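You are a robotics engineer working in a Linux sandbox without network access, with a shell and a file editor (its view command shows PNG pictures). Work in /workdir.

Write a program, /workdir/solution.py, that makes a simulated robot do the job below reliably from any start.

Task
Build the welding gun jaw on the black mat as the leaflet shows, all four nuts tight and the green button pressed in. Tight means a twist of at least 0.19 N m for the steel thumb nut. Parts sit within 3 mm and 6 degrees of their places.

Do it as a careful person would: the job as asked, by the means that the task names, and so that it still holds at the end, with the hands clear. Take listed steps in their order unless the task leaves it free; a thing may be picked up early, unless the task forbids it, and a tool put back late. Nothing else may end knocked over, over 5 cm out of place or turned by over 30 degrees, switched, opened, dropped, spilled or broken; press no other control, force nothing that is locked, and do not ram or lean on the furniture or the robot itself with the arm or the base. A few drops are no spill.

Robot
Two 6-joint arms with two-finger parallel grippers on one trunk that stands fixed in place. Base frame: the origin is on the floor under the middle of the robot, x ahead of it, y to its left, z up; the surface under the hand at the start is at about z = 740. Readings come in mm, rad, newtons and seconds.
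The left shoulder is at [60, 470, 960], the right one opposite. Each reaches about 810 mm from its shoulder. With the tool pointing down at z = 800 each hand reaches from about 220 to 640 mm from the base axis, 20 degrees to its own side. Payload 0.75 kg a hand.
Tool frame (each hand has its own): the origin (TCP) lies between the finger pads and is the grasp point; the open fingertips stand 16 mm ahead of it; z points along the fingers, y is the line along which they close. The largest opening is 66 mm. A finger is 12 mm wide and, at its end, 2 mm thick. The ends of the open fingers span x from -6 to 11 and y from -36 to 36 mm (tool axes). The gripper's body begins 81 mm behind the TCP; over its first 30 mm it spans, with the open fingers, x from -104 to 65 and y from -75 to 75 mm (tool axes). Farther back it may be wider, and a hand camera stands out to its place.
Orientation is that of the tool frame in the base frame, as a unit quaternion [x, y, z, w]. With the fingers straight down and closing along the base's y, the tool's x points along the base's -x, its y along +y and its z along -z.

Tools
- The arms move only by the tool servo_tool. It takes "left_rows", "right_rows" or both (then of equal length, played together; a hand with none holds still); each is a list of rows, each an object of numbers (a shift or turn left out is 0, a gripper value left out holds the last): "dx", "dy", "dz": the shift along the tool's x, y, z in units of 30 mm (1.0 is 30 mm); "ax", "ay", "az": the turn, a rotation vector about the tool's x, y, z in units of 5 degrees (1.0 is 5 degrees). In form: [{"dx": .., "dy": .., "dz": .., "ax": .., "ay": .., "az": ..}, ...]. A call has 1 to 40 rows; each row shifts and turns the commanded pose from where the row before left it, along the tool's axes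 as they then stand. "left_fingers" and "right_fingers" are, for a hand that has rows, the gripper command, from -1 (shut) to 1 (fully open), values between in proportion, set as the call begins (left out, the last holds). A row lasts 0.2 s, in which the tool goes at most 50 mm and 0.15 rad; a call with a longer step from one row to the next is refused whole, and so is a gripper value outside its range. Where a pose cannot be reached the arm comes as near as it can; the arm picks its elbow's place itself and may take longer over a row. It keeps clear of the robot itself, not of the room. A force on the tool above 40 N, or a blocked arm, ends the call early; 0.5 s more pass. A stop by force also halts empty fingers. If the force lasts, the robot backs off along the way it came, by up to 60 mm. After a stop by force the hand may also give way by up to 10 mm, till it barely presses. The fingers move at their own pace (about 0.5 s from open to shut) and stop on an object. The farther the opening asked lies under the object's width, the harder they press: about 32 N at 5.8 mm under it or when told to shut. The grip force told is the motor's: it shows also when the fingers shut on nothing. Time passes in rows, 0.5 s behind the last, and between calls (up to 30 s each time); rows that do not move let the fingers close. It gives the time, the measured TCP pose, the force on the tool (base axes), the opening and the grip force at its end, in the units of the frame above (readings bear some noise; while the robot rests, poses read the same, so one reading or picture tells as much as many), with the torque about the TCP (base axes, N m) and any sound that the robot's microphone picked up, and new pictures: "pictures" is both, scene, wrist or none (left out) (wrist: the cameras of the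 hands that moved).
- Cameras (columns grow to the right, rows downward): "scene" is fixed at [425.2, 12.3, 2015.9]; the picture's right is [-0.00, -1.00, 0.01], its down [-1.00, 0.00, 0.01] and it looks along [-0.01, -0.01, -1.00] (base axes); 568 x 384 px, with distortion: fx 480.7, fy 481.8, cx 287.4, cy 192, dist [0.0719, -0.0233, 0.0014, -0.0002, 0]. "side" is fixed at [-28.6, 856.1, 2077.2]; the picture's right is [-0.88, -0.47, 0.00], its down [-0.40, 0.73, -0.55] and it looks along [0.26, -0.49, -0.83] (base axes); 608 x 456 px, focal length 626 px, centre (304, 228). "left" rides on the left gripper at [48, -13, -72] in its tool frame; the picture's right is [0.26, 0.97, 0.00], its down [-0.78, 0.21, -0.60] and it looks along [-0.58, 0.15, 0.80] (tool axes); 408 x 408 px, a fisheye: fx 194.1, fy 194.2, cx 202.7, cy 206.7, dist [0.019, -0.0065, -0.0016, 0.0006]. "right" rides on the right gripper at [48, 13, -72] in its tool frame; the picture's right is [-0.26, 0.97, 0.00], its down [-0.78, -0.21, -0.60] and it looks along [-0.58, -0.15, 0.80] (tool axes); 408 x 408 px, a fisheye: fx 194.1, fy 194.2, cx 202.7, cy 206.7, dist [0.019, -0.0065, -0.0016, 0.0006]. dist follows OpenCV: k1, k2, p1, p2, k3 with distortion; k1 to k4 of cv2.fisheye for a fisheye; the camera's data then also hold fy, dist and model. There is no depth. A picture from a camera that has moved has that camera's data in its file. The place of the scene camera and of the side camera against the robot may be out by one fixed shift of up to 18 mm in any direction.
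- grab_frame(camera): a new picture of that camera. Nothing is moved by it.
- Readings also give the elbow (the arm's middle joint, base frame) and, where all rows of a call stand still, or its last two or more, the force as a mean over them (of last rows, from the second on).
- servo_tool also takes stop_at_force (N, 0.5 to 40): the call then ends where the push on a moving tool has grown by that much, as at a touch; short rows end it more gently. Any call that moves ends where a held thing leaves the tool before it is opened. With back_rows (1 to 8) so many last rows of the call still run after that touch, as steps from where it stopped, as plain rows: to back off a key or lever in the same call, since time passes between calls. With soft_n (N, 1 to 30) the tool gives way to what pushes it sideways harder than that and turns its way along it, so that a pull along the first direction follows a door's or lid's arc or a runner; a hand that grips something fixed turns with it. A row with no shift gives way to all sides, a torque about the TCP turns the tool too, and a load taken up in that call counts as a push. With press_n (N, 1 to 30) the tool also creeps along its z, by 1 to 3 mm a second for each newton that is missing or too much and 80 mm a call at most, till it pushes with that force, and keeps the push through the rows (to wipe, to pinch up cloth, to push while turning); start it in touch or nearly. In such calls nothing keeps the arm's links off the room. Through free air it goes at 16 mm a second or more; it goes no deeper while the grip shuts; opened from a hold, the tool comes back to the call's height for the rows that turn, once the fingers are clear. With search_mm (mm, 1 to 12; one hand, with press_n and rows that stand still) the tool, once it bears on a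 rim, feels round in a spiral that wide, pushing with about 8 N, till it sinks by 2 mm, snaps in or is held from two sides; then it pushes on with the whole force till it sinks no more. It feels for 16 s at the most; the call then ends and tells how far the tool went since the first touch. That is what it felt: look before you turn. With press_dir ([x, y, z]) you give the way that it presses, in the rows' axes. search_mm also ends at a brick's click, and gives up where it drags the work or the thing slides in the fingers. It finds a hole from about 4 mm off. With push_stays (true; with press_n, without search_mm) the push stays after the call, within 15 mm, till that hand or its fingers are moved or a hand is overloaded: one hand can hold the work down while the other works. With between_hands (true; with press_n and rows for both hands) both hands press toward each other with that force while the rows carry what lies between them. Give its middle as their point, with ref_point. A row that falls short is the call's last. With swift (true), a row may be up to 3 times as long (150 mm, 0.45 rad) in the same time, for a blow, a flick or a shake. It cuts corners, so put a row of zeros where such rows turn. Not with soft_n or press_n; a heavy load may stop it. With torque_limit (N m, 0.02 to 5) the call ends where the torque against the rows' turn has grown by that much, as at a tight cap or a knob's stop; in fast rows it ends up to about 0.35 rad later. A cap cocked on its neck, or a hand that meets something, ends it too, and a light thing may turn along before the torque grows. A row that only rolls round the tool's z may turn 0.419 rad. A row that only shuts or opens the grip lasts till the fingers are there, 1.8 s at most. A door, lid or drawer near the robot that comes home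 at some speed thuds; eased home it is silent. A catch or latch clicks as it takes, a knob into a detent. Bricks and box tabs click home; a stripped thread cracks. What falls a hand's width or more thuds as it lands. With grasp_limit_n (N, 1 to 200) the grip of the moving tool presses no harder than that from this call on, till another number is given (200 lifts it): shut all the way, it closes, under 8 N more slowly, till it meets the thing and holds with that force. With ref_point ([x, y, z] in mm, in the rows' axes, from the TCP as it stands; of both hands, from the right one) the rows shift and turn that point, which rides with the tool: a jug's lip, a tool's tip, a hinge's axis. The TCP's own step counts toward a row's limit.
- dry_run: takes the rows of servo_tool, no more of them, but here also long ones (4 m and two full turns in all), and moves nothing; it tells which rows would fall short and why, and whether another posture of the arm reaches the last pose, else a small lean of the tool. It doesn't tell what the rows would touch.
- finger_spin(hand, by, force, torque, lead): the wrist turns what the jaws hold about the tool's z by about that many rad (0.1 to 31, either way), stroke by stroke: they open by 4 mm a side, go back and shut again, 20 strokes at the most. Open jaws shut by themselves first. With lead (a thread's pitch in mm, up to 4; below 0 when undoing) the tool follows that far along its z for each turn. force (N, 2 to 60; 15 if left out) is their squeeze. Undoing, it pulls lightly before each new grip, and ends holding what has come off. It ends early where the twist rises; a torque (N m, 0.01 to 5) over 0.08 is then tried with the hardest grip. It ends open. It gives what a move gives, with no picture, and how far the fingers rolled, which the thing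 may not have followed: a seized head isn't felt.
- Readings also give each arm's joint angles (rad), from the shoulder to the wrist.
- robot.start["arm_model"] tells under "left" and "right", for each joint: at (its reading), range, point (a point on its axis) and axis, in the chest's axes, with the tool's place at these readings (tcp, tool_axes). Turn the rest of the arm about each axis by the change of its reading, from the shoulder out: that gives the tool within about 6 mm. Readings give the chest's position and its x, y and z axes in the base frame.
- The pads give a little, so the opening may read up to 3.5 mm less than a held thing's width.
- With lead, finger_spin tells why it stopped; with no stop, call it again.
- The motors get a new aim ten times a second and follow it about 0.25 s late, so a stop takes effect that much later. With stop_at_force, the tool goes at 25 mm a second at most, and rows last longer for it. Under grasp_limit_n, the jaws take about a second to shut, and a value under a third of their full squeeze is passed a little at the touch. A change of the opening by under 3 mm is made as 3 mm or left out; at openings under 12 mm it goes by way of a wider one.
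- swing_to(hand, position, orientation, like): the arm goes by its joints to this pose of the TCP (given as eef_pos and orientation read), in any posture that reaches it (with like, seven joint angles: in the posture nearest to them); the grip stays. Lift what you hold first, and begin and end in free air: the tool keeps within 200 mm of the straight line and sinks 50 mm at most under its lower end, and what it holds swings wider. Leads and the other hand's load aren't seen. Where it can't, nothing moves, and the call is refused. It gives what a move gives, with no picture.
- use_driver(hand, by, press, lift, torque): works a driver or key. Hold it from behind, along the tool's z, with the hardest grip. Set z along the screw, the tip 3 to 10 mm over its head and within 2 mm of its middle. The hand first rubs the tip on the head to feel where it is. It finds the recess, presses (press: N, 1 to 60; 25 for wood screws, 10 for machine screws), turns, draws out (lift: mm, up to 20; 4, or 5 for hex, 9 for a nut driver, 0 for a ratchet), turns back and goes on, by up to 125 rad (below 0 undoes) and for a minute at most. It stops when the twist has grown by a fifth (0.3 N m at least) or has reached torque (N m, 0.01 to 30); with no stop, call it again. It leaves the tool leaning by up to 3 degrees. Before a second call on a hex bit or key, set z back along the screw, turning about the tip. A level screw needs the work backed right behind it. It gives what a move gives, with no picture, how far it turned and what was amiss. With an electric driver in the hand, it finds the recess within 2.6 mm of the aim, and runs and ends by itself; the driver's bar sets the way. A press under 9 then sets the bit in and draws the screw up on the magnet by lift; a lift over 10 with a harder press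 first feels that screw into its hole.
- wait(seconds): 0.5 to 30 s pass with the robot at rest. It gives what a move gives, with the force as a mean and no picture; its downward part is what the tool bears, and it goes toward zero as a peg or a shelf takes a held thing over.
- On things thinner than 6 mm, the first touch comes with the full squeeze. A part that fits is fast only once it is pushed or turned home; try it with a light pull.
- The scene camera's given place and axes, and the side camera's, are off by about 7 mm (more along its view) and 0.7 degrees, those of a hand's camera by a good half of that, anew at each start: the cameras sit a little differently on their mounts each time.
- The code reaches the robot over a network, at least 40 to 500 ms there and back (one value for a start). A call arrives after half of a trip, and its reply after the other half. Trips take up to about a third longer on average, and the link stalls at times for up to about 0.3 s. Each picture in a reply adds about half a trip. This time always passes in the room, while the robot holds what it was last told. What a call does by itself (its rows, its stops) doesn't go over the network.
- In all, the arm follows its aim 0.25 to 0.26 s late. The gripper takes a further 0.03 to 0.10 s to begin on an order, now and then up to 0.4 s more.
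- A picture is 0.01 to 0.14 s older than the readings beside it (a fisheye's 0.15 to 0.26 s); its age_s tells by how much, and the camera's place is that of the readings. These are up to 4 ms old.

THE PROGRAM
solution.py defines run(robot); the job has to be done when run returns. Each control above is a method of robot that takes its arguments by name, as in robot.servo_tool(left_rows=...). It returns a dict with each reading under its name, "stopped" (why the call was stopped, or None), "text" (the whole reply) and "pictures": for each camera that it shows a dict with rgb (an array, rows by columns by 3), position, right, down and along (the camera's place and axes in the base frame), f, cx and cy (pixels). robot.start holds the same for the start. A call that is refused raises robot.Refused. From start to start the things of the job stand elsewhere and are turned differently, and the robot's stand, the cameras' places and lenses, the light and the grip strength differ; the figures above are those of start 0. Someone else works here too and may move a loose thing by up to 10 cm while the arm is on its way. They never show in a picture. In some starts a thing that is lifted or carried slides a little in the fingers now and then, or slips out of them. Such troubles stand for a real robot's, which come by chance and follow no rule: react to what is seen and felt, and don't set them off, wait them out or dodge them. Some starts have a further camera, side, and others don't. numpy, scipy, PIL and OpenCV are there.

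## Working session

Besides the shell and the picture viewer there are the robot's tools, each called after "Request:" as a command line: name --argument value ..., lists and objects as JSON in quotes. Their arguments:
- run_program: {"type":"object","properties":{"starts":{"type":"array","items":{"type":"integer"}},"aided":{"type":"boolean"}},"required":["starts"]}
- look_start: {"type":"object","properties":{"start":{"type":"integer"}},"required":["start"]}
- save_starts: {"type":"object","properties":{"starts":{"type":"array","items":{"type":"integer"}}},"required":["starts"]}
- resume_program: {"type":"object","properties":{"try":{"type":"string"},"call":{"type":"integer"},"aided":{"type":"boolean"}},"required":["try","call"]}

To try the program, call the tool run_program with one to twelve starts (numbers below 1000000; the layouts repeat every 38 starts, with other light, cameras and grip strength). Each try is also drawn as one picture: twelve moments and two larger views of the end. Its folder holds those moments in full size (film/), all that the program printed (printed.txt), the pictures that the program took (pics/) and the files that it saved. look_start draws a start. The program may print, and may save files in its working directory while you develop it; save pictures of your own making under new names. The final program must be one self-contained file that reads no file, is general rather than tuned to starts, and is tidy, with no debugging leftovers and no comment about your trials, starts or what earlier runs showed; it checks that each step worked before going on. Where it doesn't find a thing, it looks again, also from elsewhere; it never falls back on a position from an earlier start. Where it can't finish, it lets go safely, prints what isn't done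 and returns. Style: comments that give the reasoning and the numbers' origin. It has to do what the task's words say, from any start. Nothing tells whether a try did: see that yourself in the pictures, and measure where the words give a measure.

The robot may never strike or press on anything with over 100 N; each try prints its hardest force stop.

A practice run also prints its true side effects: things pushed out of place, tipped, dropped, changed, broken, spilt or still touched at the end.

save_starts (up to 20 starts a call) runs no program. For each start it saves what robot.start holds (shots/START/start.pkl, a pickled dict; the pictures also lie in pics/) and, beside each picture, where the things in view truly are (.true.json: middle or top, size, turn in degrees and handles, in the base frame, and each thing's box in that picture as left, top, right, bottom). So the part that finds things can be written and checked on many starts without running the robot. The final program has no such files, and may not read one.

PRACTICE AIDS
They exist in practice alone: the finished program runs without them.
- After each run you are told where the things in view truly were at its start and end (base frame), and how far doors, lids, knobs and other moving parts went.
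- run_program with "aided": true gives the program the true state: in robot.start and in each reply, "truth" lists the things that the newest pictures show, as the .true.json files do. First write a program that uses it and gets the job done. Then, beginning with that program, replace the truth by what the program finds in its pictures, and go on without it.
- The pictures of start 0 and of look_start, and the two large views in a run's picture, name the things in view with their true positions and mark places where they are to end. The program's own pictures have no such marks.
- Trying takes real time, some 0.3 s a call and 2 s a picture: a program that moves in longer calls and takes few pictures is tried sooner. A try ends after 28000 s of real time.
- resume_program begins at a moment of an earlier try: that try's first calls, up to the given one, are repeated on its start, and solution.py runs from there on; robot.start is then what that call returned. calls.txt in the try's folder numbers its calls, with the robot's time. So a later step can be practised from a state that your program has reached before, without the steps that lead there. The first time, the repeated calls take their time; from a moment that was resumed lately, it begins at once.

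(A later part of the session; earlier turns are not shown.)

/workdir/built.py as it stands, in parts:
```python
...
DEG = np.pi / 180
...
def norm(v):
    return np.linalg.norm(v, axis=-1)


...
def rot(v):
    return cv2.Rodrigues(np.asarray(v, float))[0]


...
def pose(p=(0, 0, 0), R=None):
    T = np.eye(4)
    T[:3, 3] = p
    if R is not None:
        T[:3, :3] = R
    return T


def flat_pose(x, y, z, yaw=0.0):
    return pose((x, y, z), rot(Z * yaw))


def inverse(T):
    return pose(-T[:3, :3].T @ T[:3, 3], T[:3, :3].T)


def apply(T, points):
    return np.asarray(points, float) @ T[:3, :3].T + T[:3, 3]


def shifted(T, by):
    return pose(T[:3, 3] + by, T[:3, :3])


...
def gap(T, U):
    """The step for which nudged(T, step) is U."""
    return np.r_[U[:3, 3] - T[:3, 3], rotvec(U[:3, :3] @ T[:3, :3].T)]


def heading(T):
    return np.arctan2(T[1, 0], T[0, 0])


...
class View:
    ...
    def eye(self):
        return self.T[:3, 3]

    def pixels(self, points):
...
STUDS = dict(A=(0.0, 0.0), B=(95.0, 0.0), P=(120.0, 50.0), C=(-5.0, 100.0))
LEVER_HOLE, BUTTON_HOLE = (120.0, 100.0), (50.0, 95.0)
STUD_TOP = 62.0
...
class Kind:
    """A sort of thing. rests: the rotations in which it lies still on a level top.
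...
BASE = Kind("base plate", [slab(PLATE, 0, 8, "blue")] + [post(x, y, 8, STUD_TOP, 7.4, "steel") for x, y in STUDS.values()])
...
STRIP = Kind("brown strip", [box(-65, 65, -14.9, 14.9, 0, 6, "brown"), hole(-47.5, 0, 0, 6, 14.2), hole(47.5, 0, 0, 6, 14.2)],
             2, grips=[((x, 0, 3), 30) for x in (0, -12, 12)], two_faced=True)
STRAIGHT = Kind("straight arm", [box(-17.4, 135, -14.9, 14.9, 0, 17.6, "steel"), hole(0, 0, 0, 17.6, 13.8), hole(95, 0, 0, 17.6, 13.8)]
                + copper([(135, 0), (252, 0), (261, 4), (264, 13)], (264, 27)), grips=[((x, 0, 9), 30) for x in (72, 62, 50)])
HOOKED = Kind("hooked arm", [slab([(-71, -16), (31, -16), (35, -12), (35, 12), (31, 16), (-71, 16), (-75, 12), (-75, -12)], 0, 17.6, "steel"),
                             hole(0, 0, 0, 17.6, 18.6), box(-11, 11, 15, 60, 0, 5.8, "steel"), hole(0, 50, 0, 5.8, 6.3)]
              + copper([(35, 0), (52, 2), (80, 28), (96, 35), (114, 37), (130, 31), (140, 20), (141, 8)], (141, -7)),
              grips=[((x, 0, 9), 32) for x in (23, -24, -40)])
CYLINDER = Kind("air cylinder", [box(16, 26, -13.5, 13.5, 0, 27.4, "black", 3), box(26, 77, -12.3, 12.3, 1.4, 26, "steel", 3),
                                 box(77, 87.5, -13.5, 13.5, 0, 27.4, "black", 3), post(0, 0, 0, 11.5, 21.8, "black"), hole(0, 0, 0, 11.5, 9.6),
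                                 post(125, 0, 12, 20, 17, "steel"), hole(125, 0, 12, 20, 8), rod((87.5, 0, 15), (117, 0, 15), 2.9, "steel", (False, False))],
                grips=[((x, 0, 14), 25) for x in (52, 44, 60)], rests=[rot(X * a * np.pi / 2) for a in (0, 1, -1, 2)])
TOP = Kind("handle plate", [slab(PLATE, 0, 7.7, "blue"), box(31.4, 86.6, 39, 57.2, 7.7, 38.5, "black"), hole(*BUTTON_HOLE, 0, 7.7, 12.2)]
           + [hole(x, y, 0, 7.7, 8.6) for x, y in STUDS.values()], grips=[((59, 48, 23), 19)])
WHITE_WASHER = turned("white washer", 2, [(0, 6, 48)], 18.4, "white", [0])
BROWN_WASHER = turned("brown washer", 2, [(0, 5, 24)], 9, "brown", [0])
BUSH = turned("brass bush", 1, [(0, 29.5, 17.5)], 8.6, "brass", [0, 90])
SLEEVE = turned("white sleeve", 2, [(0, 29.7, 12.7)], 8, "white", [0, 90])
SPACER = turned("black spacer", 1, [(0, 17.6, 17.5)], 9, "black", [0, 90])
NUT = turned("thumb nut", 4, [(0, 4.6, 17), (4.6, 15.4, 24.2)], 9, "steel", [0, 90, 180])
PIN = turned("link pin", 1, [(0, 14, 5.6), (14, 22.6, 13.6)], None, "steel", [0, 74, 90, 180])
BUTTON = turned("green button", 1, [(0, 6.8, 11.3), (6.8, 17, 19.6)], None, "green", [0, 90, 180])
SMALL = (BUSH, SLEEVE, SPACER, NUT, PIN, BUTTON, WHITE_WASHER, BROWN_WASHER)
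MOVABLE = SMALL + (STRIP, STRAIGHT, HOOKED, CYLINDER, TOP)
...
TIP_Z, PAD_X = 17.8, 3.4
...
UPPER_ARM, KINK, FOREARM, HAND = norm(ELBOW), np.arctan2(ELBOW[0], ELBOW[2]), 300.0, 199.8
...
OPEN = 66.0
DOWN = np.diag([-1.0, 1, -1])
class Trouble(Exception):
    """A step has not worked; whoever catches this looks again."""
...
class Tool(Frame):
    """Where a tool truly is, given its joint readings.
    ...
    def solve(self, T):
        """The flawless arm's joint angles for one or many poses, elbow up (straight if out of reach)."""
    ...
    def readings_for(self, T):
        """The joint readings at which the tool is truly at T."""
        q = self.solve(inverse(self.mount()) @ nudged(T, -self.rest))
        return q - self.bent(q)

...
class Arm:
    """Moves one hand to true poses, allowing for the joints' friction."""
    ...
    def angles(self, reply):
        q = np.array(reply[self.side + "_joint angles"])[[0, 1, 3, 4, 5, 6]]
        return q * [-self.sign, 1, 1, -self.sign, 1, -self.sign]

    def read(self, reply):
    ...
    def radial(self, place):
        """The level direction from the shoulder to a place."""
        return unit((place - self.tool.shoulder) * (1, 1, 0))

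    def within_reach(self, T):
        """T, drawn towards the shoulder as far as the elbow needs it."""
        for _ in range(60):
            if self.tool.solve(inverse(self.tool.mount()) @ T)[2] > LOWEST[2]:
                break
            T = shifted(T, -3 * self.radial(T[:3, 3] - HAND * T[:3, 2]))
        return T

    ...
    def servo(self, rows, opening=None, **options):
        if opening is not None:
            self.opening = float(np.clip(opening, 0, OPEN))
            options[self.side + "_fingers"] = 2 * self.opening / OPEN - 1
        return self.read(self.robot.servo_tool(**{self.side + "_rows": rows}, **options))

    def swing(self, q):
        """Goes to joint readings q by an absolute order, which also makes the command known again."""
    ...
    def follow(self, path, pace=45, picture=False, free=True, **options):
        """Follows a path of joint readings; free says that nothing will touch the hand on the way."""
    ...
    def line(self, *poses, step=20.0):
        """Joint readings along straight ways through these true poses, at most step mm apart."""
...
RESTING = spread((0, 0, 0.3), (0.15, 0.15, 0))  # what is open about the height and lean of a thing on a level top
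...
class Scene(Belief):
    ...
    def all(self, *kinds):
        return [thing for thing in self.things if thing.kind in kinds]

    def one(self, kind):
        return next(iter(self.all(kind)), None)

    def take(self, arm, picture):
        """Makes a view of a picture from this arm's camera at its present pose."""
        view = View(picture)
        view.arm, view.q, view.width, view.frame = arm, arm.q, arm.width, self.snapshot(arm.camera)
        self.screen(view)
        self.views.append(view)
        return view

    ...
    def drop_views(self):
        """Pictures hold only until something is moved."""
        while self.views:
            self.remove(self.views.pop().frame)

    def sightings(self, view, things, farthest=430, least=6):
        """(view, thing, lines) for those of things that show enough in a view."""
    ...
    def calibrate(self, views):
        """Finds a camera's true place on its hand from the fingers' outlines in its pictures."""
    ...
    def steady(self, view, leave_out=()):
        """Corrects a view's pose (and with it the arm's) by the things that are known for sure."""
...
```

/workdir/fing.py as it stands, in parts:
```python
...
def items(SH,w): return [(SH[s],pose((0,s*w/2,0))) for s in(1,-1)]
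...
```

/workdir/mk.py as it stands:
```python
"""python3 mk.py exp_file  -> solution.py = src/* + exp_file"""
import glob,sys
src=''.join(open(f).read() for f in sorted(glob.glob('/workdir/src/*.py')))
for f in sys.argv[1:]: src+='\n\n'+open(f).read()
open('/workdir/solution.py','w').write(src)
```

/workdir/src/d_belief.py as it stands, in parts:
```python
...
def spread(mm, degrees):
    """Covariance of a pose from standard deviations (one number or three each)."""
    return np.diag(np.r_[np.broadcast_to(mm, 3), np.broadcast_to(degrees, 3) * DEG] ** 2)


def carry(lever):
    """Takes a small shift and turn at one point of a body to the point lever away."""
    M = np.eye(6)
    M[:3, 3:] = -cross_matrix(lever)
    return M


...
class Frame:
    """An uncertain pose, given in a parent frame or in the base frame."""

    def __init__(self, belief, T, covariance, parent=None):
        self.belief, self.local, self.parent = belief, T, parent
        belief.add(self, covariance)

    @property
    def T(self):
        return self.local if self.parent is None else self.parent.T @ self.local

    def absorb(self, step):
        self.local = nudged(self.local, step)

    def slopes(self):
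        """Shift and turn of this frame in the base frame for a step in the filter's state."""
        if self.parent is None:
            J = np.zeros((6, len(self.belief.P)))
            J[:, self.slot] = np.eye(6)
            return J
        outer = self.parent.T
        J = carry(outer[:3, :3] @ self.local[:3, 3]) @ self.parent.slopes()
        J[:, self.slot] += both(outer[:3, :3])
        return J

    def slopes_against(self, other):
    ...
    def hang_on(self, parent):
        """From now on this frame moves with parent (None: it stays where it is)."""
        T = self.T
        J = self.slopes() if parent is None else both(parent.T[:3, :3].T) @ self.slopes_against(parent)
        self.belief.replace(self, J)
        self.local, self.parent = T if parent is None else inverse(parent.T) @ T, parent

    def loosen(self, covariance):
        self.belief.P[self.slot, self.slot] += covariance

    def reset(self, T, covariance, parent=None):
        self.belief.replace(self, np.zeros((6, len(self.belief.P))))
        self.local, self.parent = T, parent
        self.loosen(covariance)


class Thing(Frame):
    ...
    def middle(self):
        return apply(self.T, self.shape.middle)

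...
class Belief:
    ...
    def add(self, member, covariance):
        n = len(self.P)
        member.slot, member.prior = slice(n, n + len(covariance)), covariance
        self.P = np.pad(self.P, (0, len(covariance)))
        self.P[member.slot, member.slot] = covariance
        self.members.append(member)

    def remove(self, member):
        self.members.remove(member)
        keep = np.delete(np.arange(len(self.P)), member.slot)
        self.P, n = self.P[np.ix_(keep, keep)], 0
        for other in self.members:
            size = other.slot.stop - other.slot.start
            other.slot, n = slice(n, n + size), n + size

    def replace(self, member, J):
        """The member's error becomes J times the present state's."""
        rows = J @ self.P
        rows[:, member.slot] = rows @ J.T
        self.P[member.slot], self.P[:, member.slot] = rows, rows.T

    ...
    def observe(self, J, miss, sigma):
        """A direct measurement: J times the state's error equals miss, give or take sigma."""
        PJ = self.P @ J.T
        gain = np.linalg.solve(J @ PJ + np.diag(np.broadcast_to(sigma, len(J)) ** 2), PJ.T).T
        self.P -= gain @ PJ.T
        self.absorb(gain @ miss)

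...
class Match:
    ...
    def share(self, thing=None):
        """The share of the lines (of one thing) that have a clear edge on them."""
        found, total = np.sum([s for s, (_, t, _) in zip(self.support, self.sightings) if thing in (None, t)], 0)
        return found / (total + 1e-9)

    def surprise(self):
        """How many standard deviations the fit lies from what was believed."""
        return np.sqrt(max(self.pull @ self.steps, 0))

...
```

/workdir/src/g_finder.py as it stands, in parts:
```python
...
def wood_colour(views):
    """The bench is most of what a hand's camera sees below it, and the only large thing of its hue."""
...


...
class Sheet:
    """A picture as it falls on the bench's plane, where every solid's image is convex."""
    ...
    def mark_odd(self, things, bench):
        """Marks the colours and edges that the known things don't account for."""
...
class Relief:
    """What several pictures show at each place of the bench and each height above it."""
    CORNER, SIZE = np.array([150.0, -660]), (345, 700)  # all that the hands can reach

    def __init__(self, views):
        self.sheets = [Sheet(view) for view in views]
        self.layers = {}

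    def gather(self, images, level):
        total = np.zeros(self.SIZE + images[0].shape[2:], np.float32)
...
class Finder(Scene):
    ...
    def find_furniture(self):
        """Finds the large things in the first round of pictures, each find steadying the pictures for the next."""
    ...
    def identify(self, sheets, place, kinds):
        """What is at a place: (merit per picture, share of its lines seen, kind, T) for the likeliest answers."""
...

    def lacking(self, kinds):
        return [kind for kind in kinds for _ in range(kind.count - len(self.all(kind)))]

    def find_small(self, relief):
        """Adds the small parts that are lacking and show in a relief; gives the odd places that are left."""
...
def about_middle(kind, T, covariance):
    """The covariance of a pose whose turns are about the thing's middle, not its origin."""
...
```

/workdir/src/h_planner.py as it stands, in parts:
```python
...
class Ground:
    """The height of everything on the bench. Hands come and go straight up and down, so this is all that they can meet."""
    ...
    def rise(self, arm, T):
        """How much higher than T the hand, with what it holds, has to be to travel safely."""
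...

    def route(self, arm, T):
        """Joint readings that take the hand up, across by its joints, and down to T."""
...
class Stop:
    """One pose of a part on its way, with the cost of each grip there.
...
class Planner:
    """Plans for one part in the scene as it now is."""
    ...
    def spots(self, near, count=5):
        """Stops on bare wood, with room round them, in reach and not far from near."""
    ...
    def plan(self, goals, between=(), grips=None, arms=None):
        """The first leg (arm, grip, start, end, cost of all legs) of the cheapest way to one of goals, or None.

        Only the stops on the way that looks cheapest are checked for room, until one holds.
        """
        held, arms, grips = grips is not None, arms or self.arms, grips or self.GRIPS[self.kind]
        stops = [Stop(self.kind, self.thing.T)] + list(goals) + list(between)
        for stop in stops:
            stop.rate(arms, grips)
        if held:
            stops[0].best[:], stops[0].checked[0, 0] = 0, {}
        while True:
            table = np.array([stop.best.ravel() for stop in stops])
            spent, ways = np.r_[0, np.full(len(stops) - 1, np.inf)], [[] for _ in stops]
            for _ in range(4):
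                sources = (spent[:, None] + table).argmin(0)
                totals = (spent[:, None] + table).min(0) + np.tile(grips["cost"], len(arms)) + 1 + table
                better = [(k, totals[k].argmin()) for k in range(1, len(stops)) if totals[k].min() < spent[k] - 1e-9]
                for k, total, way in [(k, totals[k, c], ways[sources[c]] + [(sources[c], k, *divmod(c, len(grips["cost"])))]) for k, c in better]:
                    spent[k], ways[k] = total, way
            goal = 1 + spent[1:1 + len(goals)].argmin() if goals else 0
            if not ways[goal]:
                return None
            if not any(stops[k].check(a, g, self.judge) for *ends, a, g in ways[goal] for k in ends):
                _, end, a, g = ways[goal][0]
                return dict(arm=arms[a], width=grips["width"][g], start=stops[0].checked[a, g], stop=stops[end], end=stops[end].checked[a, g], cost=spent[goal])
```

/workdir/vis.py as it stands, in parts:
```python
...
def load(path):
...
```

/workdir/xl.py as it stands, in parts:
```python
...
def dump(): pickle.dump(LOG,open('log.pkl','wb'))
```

```bash
cd /workdir && cat > src/i_hands.py <<'E'


# ----------------------------------------------------------------------------------------------
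# Looking, travelling, picking up and putting down
# ----------------------------------------------------------------------------------------------
class Lost(Trouble):
    """A part is not where it was believed to be."""


def leaning(lean, towards, looks):
    """The tool pointing down with its camera looking along azimuth looks, then leaned towards an azimuth."""
    return rot(np.array([np.sin(towards), -np.cos(towards), 0]) * lean) @ rot(Z * looks) @ DOWN


def azimuth(v):
    return np.arctan2(v[1], v[0])


class Hands:
    def __init__(self, robot):
        self.scene = Finder()
        self.arms = [Arm(robot, self.scene, side) for side in ("left", "right")]
        self.busy = None  # the arm that is over the bench; the other one is parked

    def ground(self, arm):
        return Ground([thing for thing in self.scene.things if thing is not arm.held])

    def home(self, arm):
        return pose((330, 640 * arm.sign, 1000), DOWN)

    def park(self):
        if self.busy:
            arm, self.busy = self.busy, None
            arm.follow(self.ground(arm).route(arm, self.home(arm)), opening=OPEN)
            arm.swing(arm.q)

    def travel(self, arm, T, ground=None, **options):
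        """Goes to T, or as near above it as is safe."""
        if self.busy is not arm:
            self.park()
        self.busy, ground = arm, ground or self.ground(arm)
        T = arm.within_reach(shifted(T, Z * max(ground.rise(arm, T), 0)))
        return arm.follow(ground.route(arm, T), 32 if arm.held else 45, **options)

    def look(self, arm, unsure=None):
        """Learns from the picture of the arm's last move, or from a new one."""
        if arm.side not in (arm.reply.get("pictures") or {}):
            arm.follow([], picture=True)
        view = self.scene.take(arm, arm.reply["pictures"].pop(arm.side))
        view.steadied = self.scene.steady(view, (arm.held, unsure))
        if arm.held:
            self.track(arm.held, [view])
        return view

    def glance(self, arm, unsure=None):
        view = self.look(arm, unsure)
        self.scene.drop_views()
        return view

    def track(self, thing, views, least=0.45):
        """Fits one thing to pictures, allowing for more if it isn't where it should be. Gives the share of lines found."""
        for widen in (0, 1):
            if widen:
                thing.loosen(about_middle(thing.kind, thing.local, thing.wobble(2.5, 4)))
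            match = self.scene.fit(views, [thing], least=3)
            if match is None:
                return 0
            if match.share() > 0.7 or widen and match.share() > least:
                match.keep()
                return match.share()
        return 0

    def viewpoint(self, arm, place, turn, back=45, height=60):
        """A pose from which the camera sees a place at a slant between the open fingers, turned so far from the arm's line."""
        towards = azimuth(arm.radial(place))
        lean = np.arcsin(np.clip((norm((place - arm.tool.shoulder)[:2]) - back - 550) / HAND, 0, 0.55))
        way = np.array([np.cos(towards + turn), np.sin(towards + turn), 0])
        position = place + height * Z - back * way
        position[0] = max(position[0], 270)
        return pose(position, leaning(lean, towards, towards + turn))

    def nearest_arm(self, place):
        """The busy arm if it reaches well enough."""
        return min(self.arms, key=lambda arm: max(norm((place - arm.tool.shoulder)[:2]), 640) + 10 * (arm is not self.busy) + 0.01 * norm(place - arm.tool.shoulder))

    def examine(self, thing):
        """Looks at a loose thing from two sides, to be sure of what it is and how it lies."""
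        scene, arm = self.scene, self.nearest_arm(thing.middle)
        thing.sure, ground = False, self.ground(arm)
        small = thing.kind in SMALL
        scene.drop_views()
        for turn in (35 * DEG, -35 * DEG)[::1 if arm.q[5] < 0 else -1]:
            self.travel(arm, self.viewpoint(arm, thing.middle, turn, 45, 60 if small else 100), ground, picture=True, opening=OPEN)
            self.look(arm)
        found = scene.confirm(thing) if small else self.track(thing, scene.views, 0.55)
        scene.drop_views()
        if not found:
            raise Lost(f"the {thing.kind.name} is not where it was")
        thing.sure = True

    def grasp(self, thing, leg):
        """Closes the fingers on a thing as a leg of a plan says."""
        arm, start = leg["arm"], leg["start"]
        grip = inverse(leg["seen at"]) @ start["tool"]
        self.travel(arm, thing.T @ grip, picture=True, opening=start["opening"])
        if not self.track(thing, [self.look(arm, thing)], 0.5):
            raise Lost(f"the {thing.kind.name} is not where it was")
        self.scene.drop_views()
        if norm(thing.T[:3, 3] - leg["seen at"][:3, 3]) > 8:
            raise Trouble(f"the {thing.kind.name} has moved")
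        arm.follow(arm.line(shifted(thing.T @ grip, 8 * Z), thing.T @ grip), 12, picture=True, free=False)
        self.glance(arm)
        miss = gap(arm.T, thing.T @ grip)[:3] @ arm.T[:3, :3]
        if (abs(miss) > (1.5, 2.5, 1.0)).any():
            arm.follow(arm.line(thing.T @ grip), 12, free=False)
        arm.servo([{}] * 3, opening=0)
        if not -3.5 < arm.width - leg["width"] < 2.5:
            arm.servo([{}] * 2, opening=start["opening"])
            raise Trouble(f"the fingers shut to {arm.width:.0f} mm on the {thing.kind.name}")
        self.take_hold(arm, thing)

    def take_hold(self, arm, thing):
        """The pads have centred the thing and squared it to themselves; the rest of its pose stays as seen."""
        arm.held, thing.sure = thing, False
        thing.hang_on(arm.tool)
        thing.loosen(about_middle(thing.kind, thing.local, spread((0.5, 3, 0.5), (3, 1, 3))))
        R, point = thing.local[:3, :3], np.array([PAD_X, 0, TIP_Z - 5])
        if thing.kind.profile:
            centre = thing.local[:3, 3] + R[:, 2] * (R[:, 2] @ (point - thing.local[:3, 3]))
            square = [R[:, 2]]
        else:
            centre = min((apply(thing.local, pinch) for pinch, _ in thing.kind.grips), key=lambda pinch: norm(pinch - point))
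            square = sorted(R.T, key=lambda axis: abs(axis[1]))[:2]
        J = np.zeros((1 + len(square), len(self.scene.P)))
        J[:, thing.slot] = [carry(centre - thing.local[:3, 3])[1]] + [np.r_[0, 0, 0, np.cross(axis, Y)] for axis in square]
        self.scene.observe(J, -np.r_[centre[1], np.array(square)[:, 1]], np.r_[0.3, [0.7 * DEG] * len(square)])

    def held_grip(self, arm):
        """The grip as it has turned out, in the form that the planner takes."""
        thing = arm.held
        if thing.kind.profile:
            side = thing.local[1, :3]
            thing.local = thing.local @ flat_pose(0, 0, 0, np.arctan2(-side[0], side[1]))
        return dict(T=inverse(thing.local)[None], width=np.array([arm.width + 1]), cost=np.zeros(1))

    def let_go(self, arm, opening, parent=None):
        thing, arm.held = arm.held, None
        thing.hang_on(parent)
        arm.servo([{}] * 3, opening=opening)
        arm.droop[:] = 0
        return thing

    def put_down(self, arm, end):
        thing = arm.held
        target = lambda: end["part"] @ inverse(thing.local)
        self.travel(arm, target(), picture=True)
        self.glance(arm)
        arm.follow(arm.line(shifted(target(), 6 * Z), shifted(target(), -0.5 * Z)), 10, free=False)
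        self.let_go(arm, end["opening"])
        thing.reset(end["part"], about_middle(thing.kind, end["part"], RESTING + spread((2, 2, 0.5), (0, 0, 3))))
        arm.follow(arm.line(shifted(arm.T, 25 * Z)), 15, free=False)
E
cat > src/j_build.py <<'E'


# ----------------------------------------------------------------------------------------------
# Building: the leaflet's steps, and fitting a held part over its studs
# ----------------------------------------------------------------------------------------------
class Seat:
    """A part's place in the base plate's frame. gates: the heights at which a close fit begins on the
    way down. drop: how far the part may slide by itself, if the gripper has no room."""

    def __init__(self, kind, xy, z, gates, drop=0):
        self.kind, self.T, self.gates, self.drop = kind, flat_pose(*xy, z), gates, drop
        self.thing = None


def leaflet_steps():
    A, B, P, C = STUDS.values()
    between = (np.add(A, B) / 2)
    sleeves = 38.0  # the tops of the bush and the sleeves, 30 mm on the plate's 8
    return [Seat(BUSH, P, 8, [STUD_TOP], 25), Seat(SLEEVE, A, 8, [STUD_TOP], 25), Seat(SLEEVE, B, 8, [STUD_TOP], 25),
            Seat(WHITE_WASHER, P, 8, [sleeves], 12), Seat(STRIP, between, 8, [sleeves], 5),
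            Seat(STRAIGHT, A, 14, [sleeves], 1), Seat(HOOKED, P, 14, [sleeves], 1),
            Seat(WHITE_WASHER, P, 32, [sleeves], 3), Seat(STRIP, between, 32, [sleeves], 3),
            Seat(CYLINDER, C, 8, [STUD_TOP], 1), Seat(SPACER, C, 20, [STUD_TOP], 25), Seat(PIN, LEVER_HOLE, 14, [28, 20], 2),
            Seat(TOP, A, 38, [STUD_TOP], 1), Seat(BROWN_WASHER, A, 46, [STUD_TOP], 8), Seat(BROWN_WASHER, B, 46, [STUD_TOP], 8),
            Seat(NUT, A, 51, [STUD_TOP]), Seat(NUT, B, 51, [STUD_TOP]), Seat(NUT, P, 46, [STUD_TOP]), Seat(NUT, C, 46, [STUD_TOP]),
            Seat(BUTTON, BUTTON_HOLE, 39, [46])]


class Builder(Hands):
    JOSTLED = spread((0.8, 0.8, 0), (0, 0, 0.4))  # the base plate lies loose, and any touch may shift it

    def __init__(self, robot):
        super().__init__(robot)
        self.seats = leaflet_steps()

    @property
    def base(self):
        return self.scene.one(BASE)

    def stations(self, arm):
        """Three rows of views that cover the bench: two looking ahead, and one back towards the robot."""
        ys = (620, 480, 340, 200, 60) if arm.sign > 0 else (-400, -240, -80)
        for row, (x, lean) in enumerate(((370, 0), (540, 22), (330, 0))):
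            for i, y in enumerate(ys[::(-1) ** row]):
                towards = azimuth(arm.radial(np.array([x, y, 0])))
                looks = (-1) ** i * 28 * DEG if row < 2 else towards - arm.sign * (150 - 45 * (i % 2)) * DEG
                yield pose((x, y, 885), leaning(lean * DEG, towards, looks))

    def survey(self):
        scene = self.scene
        for arm in self.arms:
            arm.swing(arm.tool.solve(self.home(arm)))
        for arm in self.arms:
            for T in self.stations(arm):
                q = arm.tool.readings_for(T)
                arm.follow(np.linspace(arm.q, q, int(abs(q - arm.q).max() / 0.12) + 2)[1:], picture=True, opening=OPEN)
                scene.take(arm, arm.reply["pictures"].pop(arm.side))
            arm.swing(arm.tool.solve(self.home(arm)))
            views = [view for view in scene.views if view.arm is arm]
            arm.wood = wood_colour(views)
            scene.calibrate(views[:2])
        if not scene.find_furniture():
            raise Trouble("the base plate was not found")
        scene.find_small(Relief(scene.views))
        scene.drop_views()

    def seat_stop(self, seat):
        lift = (STUD_TOP if seat.kind not in (PIN, BUTTON) else seat.gates[0]) + 6 - seat.T[2, 3]
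        return Stop(seat.kind, self.base.T @ seat.T, lift, seat.drop, 1.5)

    def bring(self, thing, seat):
        """Takes a part to its seat, by way of the bench where it has to be turned over or change hands."""
        for _ in range(6):
            self.examine(thing)
            planner, goal = Planner(self.scene, self.arms, thing), self.seat_stop(seat)
            leg = planner.plan([goal])
            if not leg or leg["cost"] > 2.3:
                leg = planner.plan([goal], planner.spots((thing.middle + self.base.middle) / 2))
            if not leg:
                raise Trouble(f"there is no way to bring the {thing.kind.name} to its place")
            arm = leg["arm"]
            self.grasp(thing, leg)
            arm.follow(arm.line(shifted(arm.T, 35 * Z)), 15, picture=True, free=False)
            self.glance(arm)
            grip = self.held_grip(arm)
            onward = planner.plan([self.seat_stop(seat) if leg["stop"] is goal else leg["stop"]], (), grip, [arm])
            if onward and leg["stop"] is goal:
                return self.fit(arm, seat, onward["end"])
            onward = onward or planner.plan(planner.spots(thing.middle), (), grip, [arm])
            self.put_down(arm, onward["end"])

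    def touch_look(self, arm):
        self.base.loosen(self.JOSTLED)
        arm.held.loosen(about_middle(arm.held.kind, arm.held.local, arm.held.wobble(0.3, 0.7)))
        return self.glance(arm)

    def fit(self, arm, seat, end):
        thing = arm.held
        place = inverse(self.base.T) @ end["part"]
        target = lambda height, aside=(0, 0): self.base.T @ shifted(place, np.r_[aside, height - seat.T[2, 3]]) @ inverse(thing.local)
        miss = lambda: gap(place, inverse(self.base.T) @ thing.T)
        self.travel(arm, target(seat.gates[0] + 4), picture=True)
        self.glance(arm)
        if seat.gates[0] < STUD_TOP and seat.kind not in (PIN, BUTTON):
            arm.follow(arm.line(target(STUD_TOP + 4)), 12, picture=True)
            self.glance(arm)
        for gate in seat.gates:
            self.enter(arm, target, miss, gate, seat)
        arm.follow(arm.line(target(seat.T[2, 3] + (end["rise"] or -1)), step=5), 6, free=False)
        self.let_go(arm, end["opening"], self.base)
        thing.reset(place, about_middle(thing.kind, place, thing.wobble((0.4, 0.4, 1.5), 1)), self.base)
        self.base.loosen(4 * self.JOSTLED)
        arm.follow(arm.line(shifted(arm.T, 25 * Z)), 15, picture=True, free=False)
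        self.track(thing, [self.look(arm, thing)])
        self.scene.drop_views()
        seat.thing, thing.built, thing.sure = thing, True, True
        return gap(place, thing.local)

    def enter(self, arm, target, miss, gate, seat):
        """Gets a held part past the rim at a gate."""
        height = lambda: seat.T[2, 3] + miss()[2]
        for attempt in range(8):
            arm.follow(arm.line(target(gate + 9), target(gate + 3)), 8, picture=True, free=False)
            self.touch_look(arm)
            arm.follow(arm.line(target(gate - 5), step=2), 3, picture=True, free=False)
            self.touch_look(arm)
            if height() < gate - 2.2:
                return
            turns = np.arange(14) * np.pi / 4
            circle = np.minimum(1 + turns / 2, 3)[:, None] * np.c_[np.cos(turns), np.sin(turns)]
            arm.follow([arm.tool.readings_for(target(gate - 4, aside)) for aside in (*circle, (0, 0))], picture=True, free=False)
            self.touch_look(arm)
            if height() < gate - 2.2:
                return
        raise Trouble(f"the {seat.kind.name} does not go on")
E
python3 - <<'E'
p='src/h_planner.py';s=open(p).read()
s=s.replace('''return dict(arm=arms[a], width=grips["width"][g], start=stops[0].checked[a, g], stop=stops[end], end=stops[end].checked[a, g], cost=spent[goal])''','''return {"arm": arms[a], "width": grips["width"][g], "seen at": stops[0].T, "start": stops[0].checked[a, g],
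                        "stop": stops[end], "end": stops[end].checked[a, g], "cost": spent[goal]}''')
open(p,'w').write(s)
p='src/d_belief.py';s=open(p).read()
s=s.replace('''    @property
    def cloud(self):
        return apply(self.T, self.shape.cloud)
''','''    @property
    def cloud(self):
        return apply(self.T, self.shape.cloud)

    def wobble(self, mm, degrees):
        """A covariance for this thing; a turned part's spin about its own axis never shows, so it gets none."""
        keep = np.eye(6)
        if self.kind.profile:
            keep[3:, 3:] -= np.outer(self.local[:3, 2], self.local[:3, 2])
        return keep @ spread(mm, degrees) @ keep
''')
open(p,'w').write(s)
p='src/g_finder.py';s=open(p).read()
s=s.replace('''    def lacking(self, kinds):''','''    def confirm(self, thing):
        """Decides afresh, from the present close pictures, what small part is at a thing's place and how it lies."""
        others = [other for other in self.things if other is not thing]
        sheets = [Sheet(view) for view in self.views]
        for sheet in sheets:
            sheet.mark_odd(others, self.bench)
        self.things.remove(thing)
        answers = self.identify(sheets, thing.middle, SMALL)
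        self.things.append(thing)
        self.answers = answers
        own = [answer for answer in answers if answer[2] is thing.kind and answer[0] > max(6, 0.75 * answers[0][0])]
        if own:
            T = own[0][3]
            thing.reset(T, about_middle(thing.kind, T, spread(1, (1, 1, 0) if abs(T[2, 2]) > 0.99 else 4)))
            match = self.fit(self.views, [thing], least=3)
            match.keep()
        return bool(own)

    def lacking(self, kinds):''')
open(p,'w').write(s)
E
cat > dv.py <<'E'
# dev harness: logs, overlays, checkpoints for resume
import pickle,time,os,re,sys,traceback,glob,copyreg
np.set_printoptions(precision=2,suppress=True,linewidth=170)
KINDS={k.name:k for k in list(globals().values()) if isinstance(k,Kind)}
class Dev:
    calls=0;n=0;B=None;log=None;t=0
def say(*a):
    if Dev.log is None: Dev.log=open('log.txt','w')
    print(f'[{Dev.calls} {Dev.t:.0f}s]',*a,file=Dev.log,flush=True)
def extra(r): return ' | '.join(l for l in r['text'].split('\n') if not re.match(r'(left|right|chest|time)[_ :]',l))
def d6(v): return np.r_[v[:3],v[3:]/DEG]
class Counted:
    def __init__(s,r): s.r=r;s.start=r.start;s.Refused=r.Refused
    def __getattr__(s,n):
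        def f(**k):
            if n!='dry_run': Dev.calls+=1
            r=getattr(s.r,n)(**k);Dev.t=r.get('time',Dev.t)
            if extra(r) or r.get('stopped'): say('   REPLY',n,r.get('stopped'),extra(r)[:400])
            return r
        return f
class PK(pickle.Pickler):
    def persistent_id(s,o):
        if isinstance(o,Kind) and o.name in KINDS: return('k',o.name)
        if isinstance(o,Shape):
            for k in KINDS.values():
                if k.shape is o: return('s',k.name)
        if isinstance(o,Counted): return('r',0)
        if isinstance(o,type) and globals().get(o.__name__) is o and o.__module__==Kind.__module__: return('c',o.__name__)
        if o is Tool.Errors: return('e',0)
class UP(pickle.Unpickler):
    def persistent_load(s,p):
        return {'k':lambda:KINDS[p[1]],'s':lambda:KINDS[p[1]].shape,'r':lambda:s.robot,'c':lambda:globals()[p[1]],'e':lambda:Tool.Errors}[p[0]]()
def checkpoint(B,tag=''):
    for a in B.arms: a.reply={k:v for k,v in a.reply.items() if k!='pictures'}
    B.scene.answers=None
    PK(open(f'ck_{Dev.calls}_{Dev.t:.1f}.pkl','wb')).dump((B,Dev.calls,[[round(x,3) for x in B.last['%s_joint angles'%h]] for h in('left','right')] if hasattr(B,'last') else None));say('CHECKPOINT',tag)
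def restore(robot):
    t=robot.start['time']
    if t<1: return None
    fs=sorted(glob.glob(f'/workdir/runs/*/ck_*_{t:.1f}.pkl'),key=os.path.getmtime)
    if not fs:
        fs=sorted(glob.glob(f'/workdir/runs/*/ck_*.pkl'),key=lambda f:abs(float(f[:-4].split('_')[-1])-t))[:6]
    best=None
    for f in fs:
        u=UP(open(f,'rb'));u.robot=robot;B,c,_=u.load();e=sum(abs(a.angles(robot.start)-a.q).sum() for a in B.arms)
        if best is None or e<=best[0]: best=(e,B,c,f)
    e,B,Dev.calls,f=best;say('restored',f,e)
    for a in B.arms: a.read(robot.start)
    return B
def overlay(S,v,tag=''):
    im=cv2.resize(v.rgb,None,fx=2,fy=2,interpolation=cv2.INTER_CUBIC)
    for _,t,L in S.sightings(v,S.things,least=1):
        for p in v.pixels(L['points'])[::2]: cv2.circle(im,tuple(np.round(((p+.5)*2-.5)*4).astype(int)),3,(0,255,0) if t is v.arm.held else (255,0,255),-1,cv2.LINE_AA,2)
    cv2.imwrite(f'o{Dev.n:03d}.jpg',im[...,::-1],[cv2.IMWRITE_JPEG_QUALITY,80]);Dev.n+=1
def spy(cls,name,after=None,before=None):
    f=getattr(cls,name)
    def g(self,*a,**k):
        if before: before(self,*a,**k)
        t=time.process_time();r=f(self,*a,**k)
        if after: after(self,r,time.process_time()-t,*a,**k)
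        return r
    setattr(cls,name,g)
def _look(s,v,dt,arm,unsure=None):
    m=v.steadied;say(f'   o{Dev.n} {arm.side[0]}',m and f'{m.share():.2f} s{m.surprise():.1f} n{len(m.sightings)}',f'F{arm.force} w{arm.width:.1f} z{arm.T[2,3]:.0f}',f'cpu{dt:.1f}');overlay(s.scene,v)
spy(Hands,'look',_look)
spy(Hands,'track',lambda s,r,dt,t,*a:(r<.7) and say(f'   track {t.kind.name} {r:.2f}'))
def _plan(s,r,dt,goals,between=(),grips=None,arms=None):
    if not r: return say(f'  plan NONE cpu{dt:.1f}')
    f=lambda e:f"tilt {np.arccos(-e['tool'][2,2])/DEG:.0f} q6 {r['arm'].tool.solve(e['tool'])[5]/DEG:.0f} open {e['opening']:.0f} rise {e['rise']:.1f} {[b.kind.name for b in e['blockers']] or ''}" if e else ''
    say(f"  plan {r['arm'].side} cost {r['cost']:.2f} {f(r['start'])} -> {'GOAL' if r['stop'] in goals else 'spot'} {r['stop'].T[:3,3].round()} {f(r['end'])} cpu{dt:.1f}")
spy(Planner,'plan',_plan)
spy(Finder,'confirm',lambda s,r,dt,t:say('  confirm',r,t.middle.round(),[(k.name.split()[1],round(float(m)),round(float(sh),2),round(np.arccos(T[2,2])/DEG)) for m,sh,k,T in s.answers],f'cpu{dt:.1f}'))
spy(Hands,'take_hold',lambda s,r,dt,a,t:say(f'  hold w{a.width:.1f} mid',apply(t.local,t.shape.middle)))
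def _follow(s,r,dt,path,*a,**k):
    if len(path): Dev.moves.append(dict(side=s.side,path=np.array(path),q=s.q,cmd=s.tool.solve(s.aim),lean=s.lean.copy(),f=s.force,free=k.get('free',True),held=s.held and s.held.kind.name,call=Dev.calls,learned=s.learned+s.droop))
Dev.moves=[]
spy(Arm,'follow',_follow)
def start(robot):
    robot=Counted(robot);B=restore(robot)
    if B is None:
        B=Builder(robot);B.survey();say([(t.kind.name.split()[-1],t.middle.round().tolist()) for t in B.scene.things],'LACK',[k.name for k in B.scene.lacking(MOVABLE)]);checkpoint(B,'survey')
    Dev.B=B;return B
def run(robot):
    try: main(robot)
    except Exception: say(traceback.format_exc());print(traceback.format_exc()[-500:])
    pickle.dump(Dev.moves,open('moves.pkl','wb'))
E
cat > x4.py <<'E'
_enter=Builder.enter
def enter(s,arm,target,miss,gate,seat):
    tl=s.touch_look
    def t2(a): v=tl(a);m=d6(miss());m[2]+=seat.T[2,3]-gate;say('     miss',m);return v
    s.touch_look=t2
    try: return _enter(s,arm,target,miss,gate,seat)
    finally: del s.touch_look
Builder.enter=enter
def main(robot):
    B=start(robot)
    for seat in B.seats[:15]:
        if seat.thing: continue
        say('SEAT',seat.kind.name)
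        thing=min((t for t in B.scene.all(seat.kind) if not t.built),key=lambda t:norm(t.middle-B.base.middle))
        say('  RESULT',d6(B.bring(thing,seat)),'base',B.base.T[:2,3],heading(B.base.T)/DEG);checkpoint(B,seat.kind.name)
E
python3 mk.py dv.py x4.py && python3 -c "import solution"
```

```text
(no output)
```

Request:
run_program --starts '[20,1]' --aided true

```text
start 20: the program ran to its end; ended at 136 s after 30 calls; force stops 0; side effects: none; picture: runs/013_start20/film.png
truly, at the start (base frame, mm): brown insulating strip middle [226.0, -273.0, 755.0], turned -106.0 degrees; white insulating sleeve middle [279.0, 286.0, 755.0], turned -119.0 degrees; white thrust washer middle [480.0, 387.0, 769.0], turned -90.0 degrees; brown insulating washer middle [480.0, 237.0, 768.0], turned -90.0 degrees; brown insulating strip middle [282.0, -289.0, 755.0], turned -106.0 degrees; white insulating sleeve middle [299.0, 436.0, 755.0], turned -7.0 degrees; white thrust washer middle [480.0, 312.0, 769.0], turned -90.0 degrees; brown insulating washer middle [425.0, 237.0, 768.0], turned -90.0 degrees; straight copper arm middle [258.0, -46.0, 749.0], turned -90.0 degrees; brass pivot bush middle [204.0, 187.0, 755.0], turned -133.0 degrees; hooked copper arm middle [230.0, 307.0, 749.0], turned -90.0 degrees; small air cylinder middle [410.0, -259.0, 754.0], turned -172.0 degrees; steel link pin middle [612.0, 260.0, 751.0], turned 177.0 degrees; black spacer middle [441.0, 443.0, 749.0], turned -78.0 degrees; blue handle plate middle [504.0, -394.0, 760.0], turned -17.0 degrees; green trigger button middle [395.0, 486.0, 749.0], turned 76.0 degrees
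truly, at the end (base frame, mm): brown insulating strip middle [226.0, -273.0, 755.0], turned -106.0 degrees; white insulating sleeve middle [279.0, 286.0, 755.0], turned -119.0 degrees; white thrust washer middle [480.0, 387.0, 769.0], turned -90.0 degrees; brown insulating washer middle [480.0, 237.0, 768.0], turned -90.0 degrees; brown insulating strip middle [282.0, -289.0, 755.0], turned -106.0 degrees; white insulating sleeve middle [299.0, 436.0, 755.0], turned -7.0 degrees; white thrust washer middle [480.0, 312.0, 769.0], turned -90.0 degrees; brown insulating washer middle [425.0, 237.0, 768.0], turned -90.0 degrees; straight copper arm middle [258.0, -46.0, 749.0], turned -90.0 degrees; brass pivot bush middle [204.0, 187.0, 755.0], turned -133.0 degrees; hooked copper arm middle [230.0, 307.0, 749.0], turned -90.0 degrees; small air cylinder middle [410.0, -259.0, 754.0], turned -172.0 degrees; steel link pin middle [612.0, 260.0, 751.0], turned 177.0 degrees; black spacer middle [441.0, 443.0, 749.0], turned -78.0 degrees; blue handle plate middle [504.0, -394.0, 760.0], turned -17.0 degrees; green trigger button middle [395.0, 486.0, 749.0], turned 76.0 degrees
t recent call last):
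  File "solution.py", line 2239, in run
    try: main(robot)
         ~~~~^^^^^^^
  File "solution.py", line 2258, in main
    say('  RESULT',d6(B.bring(thing,seat)),'base',B.base.T[:2,3],heading(B.base.T)/DEG);checkpoint(B,seat.kind.name)
                      ~~~~~~~^^^^^^^^^^^^
  File "solution.py", line 2098, in bring
    raise Trouble(f"there is no way to bring the {thing.kind.name} to its place")
<run_path>.Trouble: there is no way to bring the brass bush to its place

start 1: the program ran to its end; ended at 320 s after 99 calls; force stops 0; side effects: none; picture: runs/013_start1/film.png
truly, at the start (base frame, mm): brown insulating strip middle [294.0, -340.0, 755.0], turned -86.0 degrees; white insulating sleeve middle [248.0, 92.0, 755.0], turned -121.0 degrees; white thrust washer middle [530.0, 337.0, 769.0], turned -90.0 degrees; brown insulating washer middle [530.0, 187.0, 768.0], turned -90.0 degrees; brown insulating strip middle [352.0, -336.0, 755.0], turned -86.0 degrees; white insulating sleeve middle [362.0, 170.0, 773.0], turned 4.0 degrees; white thrust washer middle [530.0, 262.0, 769.0], turned -90.0 degrees; brown insulating washer middle [475.0, 187.0, 768.0], turned -90.0 degrees; straight copper arm middle [293.0, -88.0, 749.0], turned -85.0 degrees; brass pivot bush middle [602.0, 365.0, 755.0], turned 129.0 degrees; hooked copper arm middle [280.0, 257.0, 749.0], turned -90.0 degrees; small air cylinder middle [416.0, -351.0, 754.0], turned -103.0 degrees; steel link pin middle [584.0, -32.0, 751.0], turned 41.0 degrees; black spacer middle [222.0, 237.0, 749.0], turned 93.0 degrees; blue handle plate middle [604.0, -393.0, 760.0], turned -52.0 degrees; green trigger button middle [614.0, 205.0, 749.0], turned 109.0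 degrees
truly, at the end (base frame, mm): brown insulating strip middle [294.0, -340.0, 755.0], turned -86.0 degrees; white insulating sleeve middle [405.0, -26.0, 766.0], turned -22.0 degrees; white thrust washer middle [530.0, 337.0, 769.0], turned -90.0 degrees; brown insulating washer middle [530.0, 187.0, 768.0], turned -90.0 degrees; brown insulating strip middle [406.0, 23.0, 754.0], turned 90.0 degrees; white insulating sleeve middle [405.0, 69.0, 766.0], turned 22.0 degrees; white thrust washer middle [454.0, -50.0, 754.0], turned -165.0 degrees; brown insulating washer middle [475.0, 187.0, 768.0], turned -90.0 degrees; straight copper arm middle [286.0, -22.0, 749.0], turned -85.0 degrees; brass pivot bush middle [454.0, -50.0, 766.0], turned 131.0 degrees; hooked copper arm middle [280.0, 257.0, 749.0], turned -90.0 degrees; small air cylinder middle [416.0, -351.0, 754.0], turned -103.0 degrees; steel link pin middle [584.0, -32.0, 751.0], turned 41.0 degrees; black spacer middle [222.0, 237.0, 749.0], turned 93.0 degrees; blue handle plate middle [604.0, -393.0, 760.0], turned -52.0 degrees; green trigger button middle [614.0, 205.0, 749.0], turned 109.0 degrees
, in run
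    try: main(robot)
         ~~~~^^^^^^^
  File "solution.py", line 2258, in main
    say('  RESULT',d6(B.bring(thing,seat)),'base',B.base.T[:2,3],heading(B.base.T)/DEG);checkpoint(B,seat.kind.name)
                      ~~~~~~~^^^^^^^^^^^^
  File "solution.py", line 2092, in bring
    self.examine(thing)
    ~~~~~~~~~~~~^^^^^^^
  File "solution.py", line 1955, in examine
    raise Lost(f"the {thing.kind.name} is not where it was")
<run_path>.Lost: the straight arm is not where it was
```

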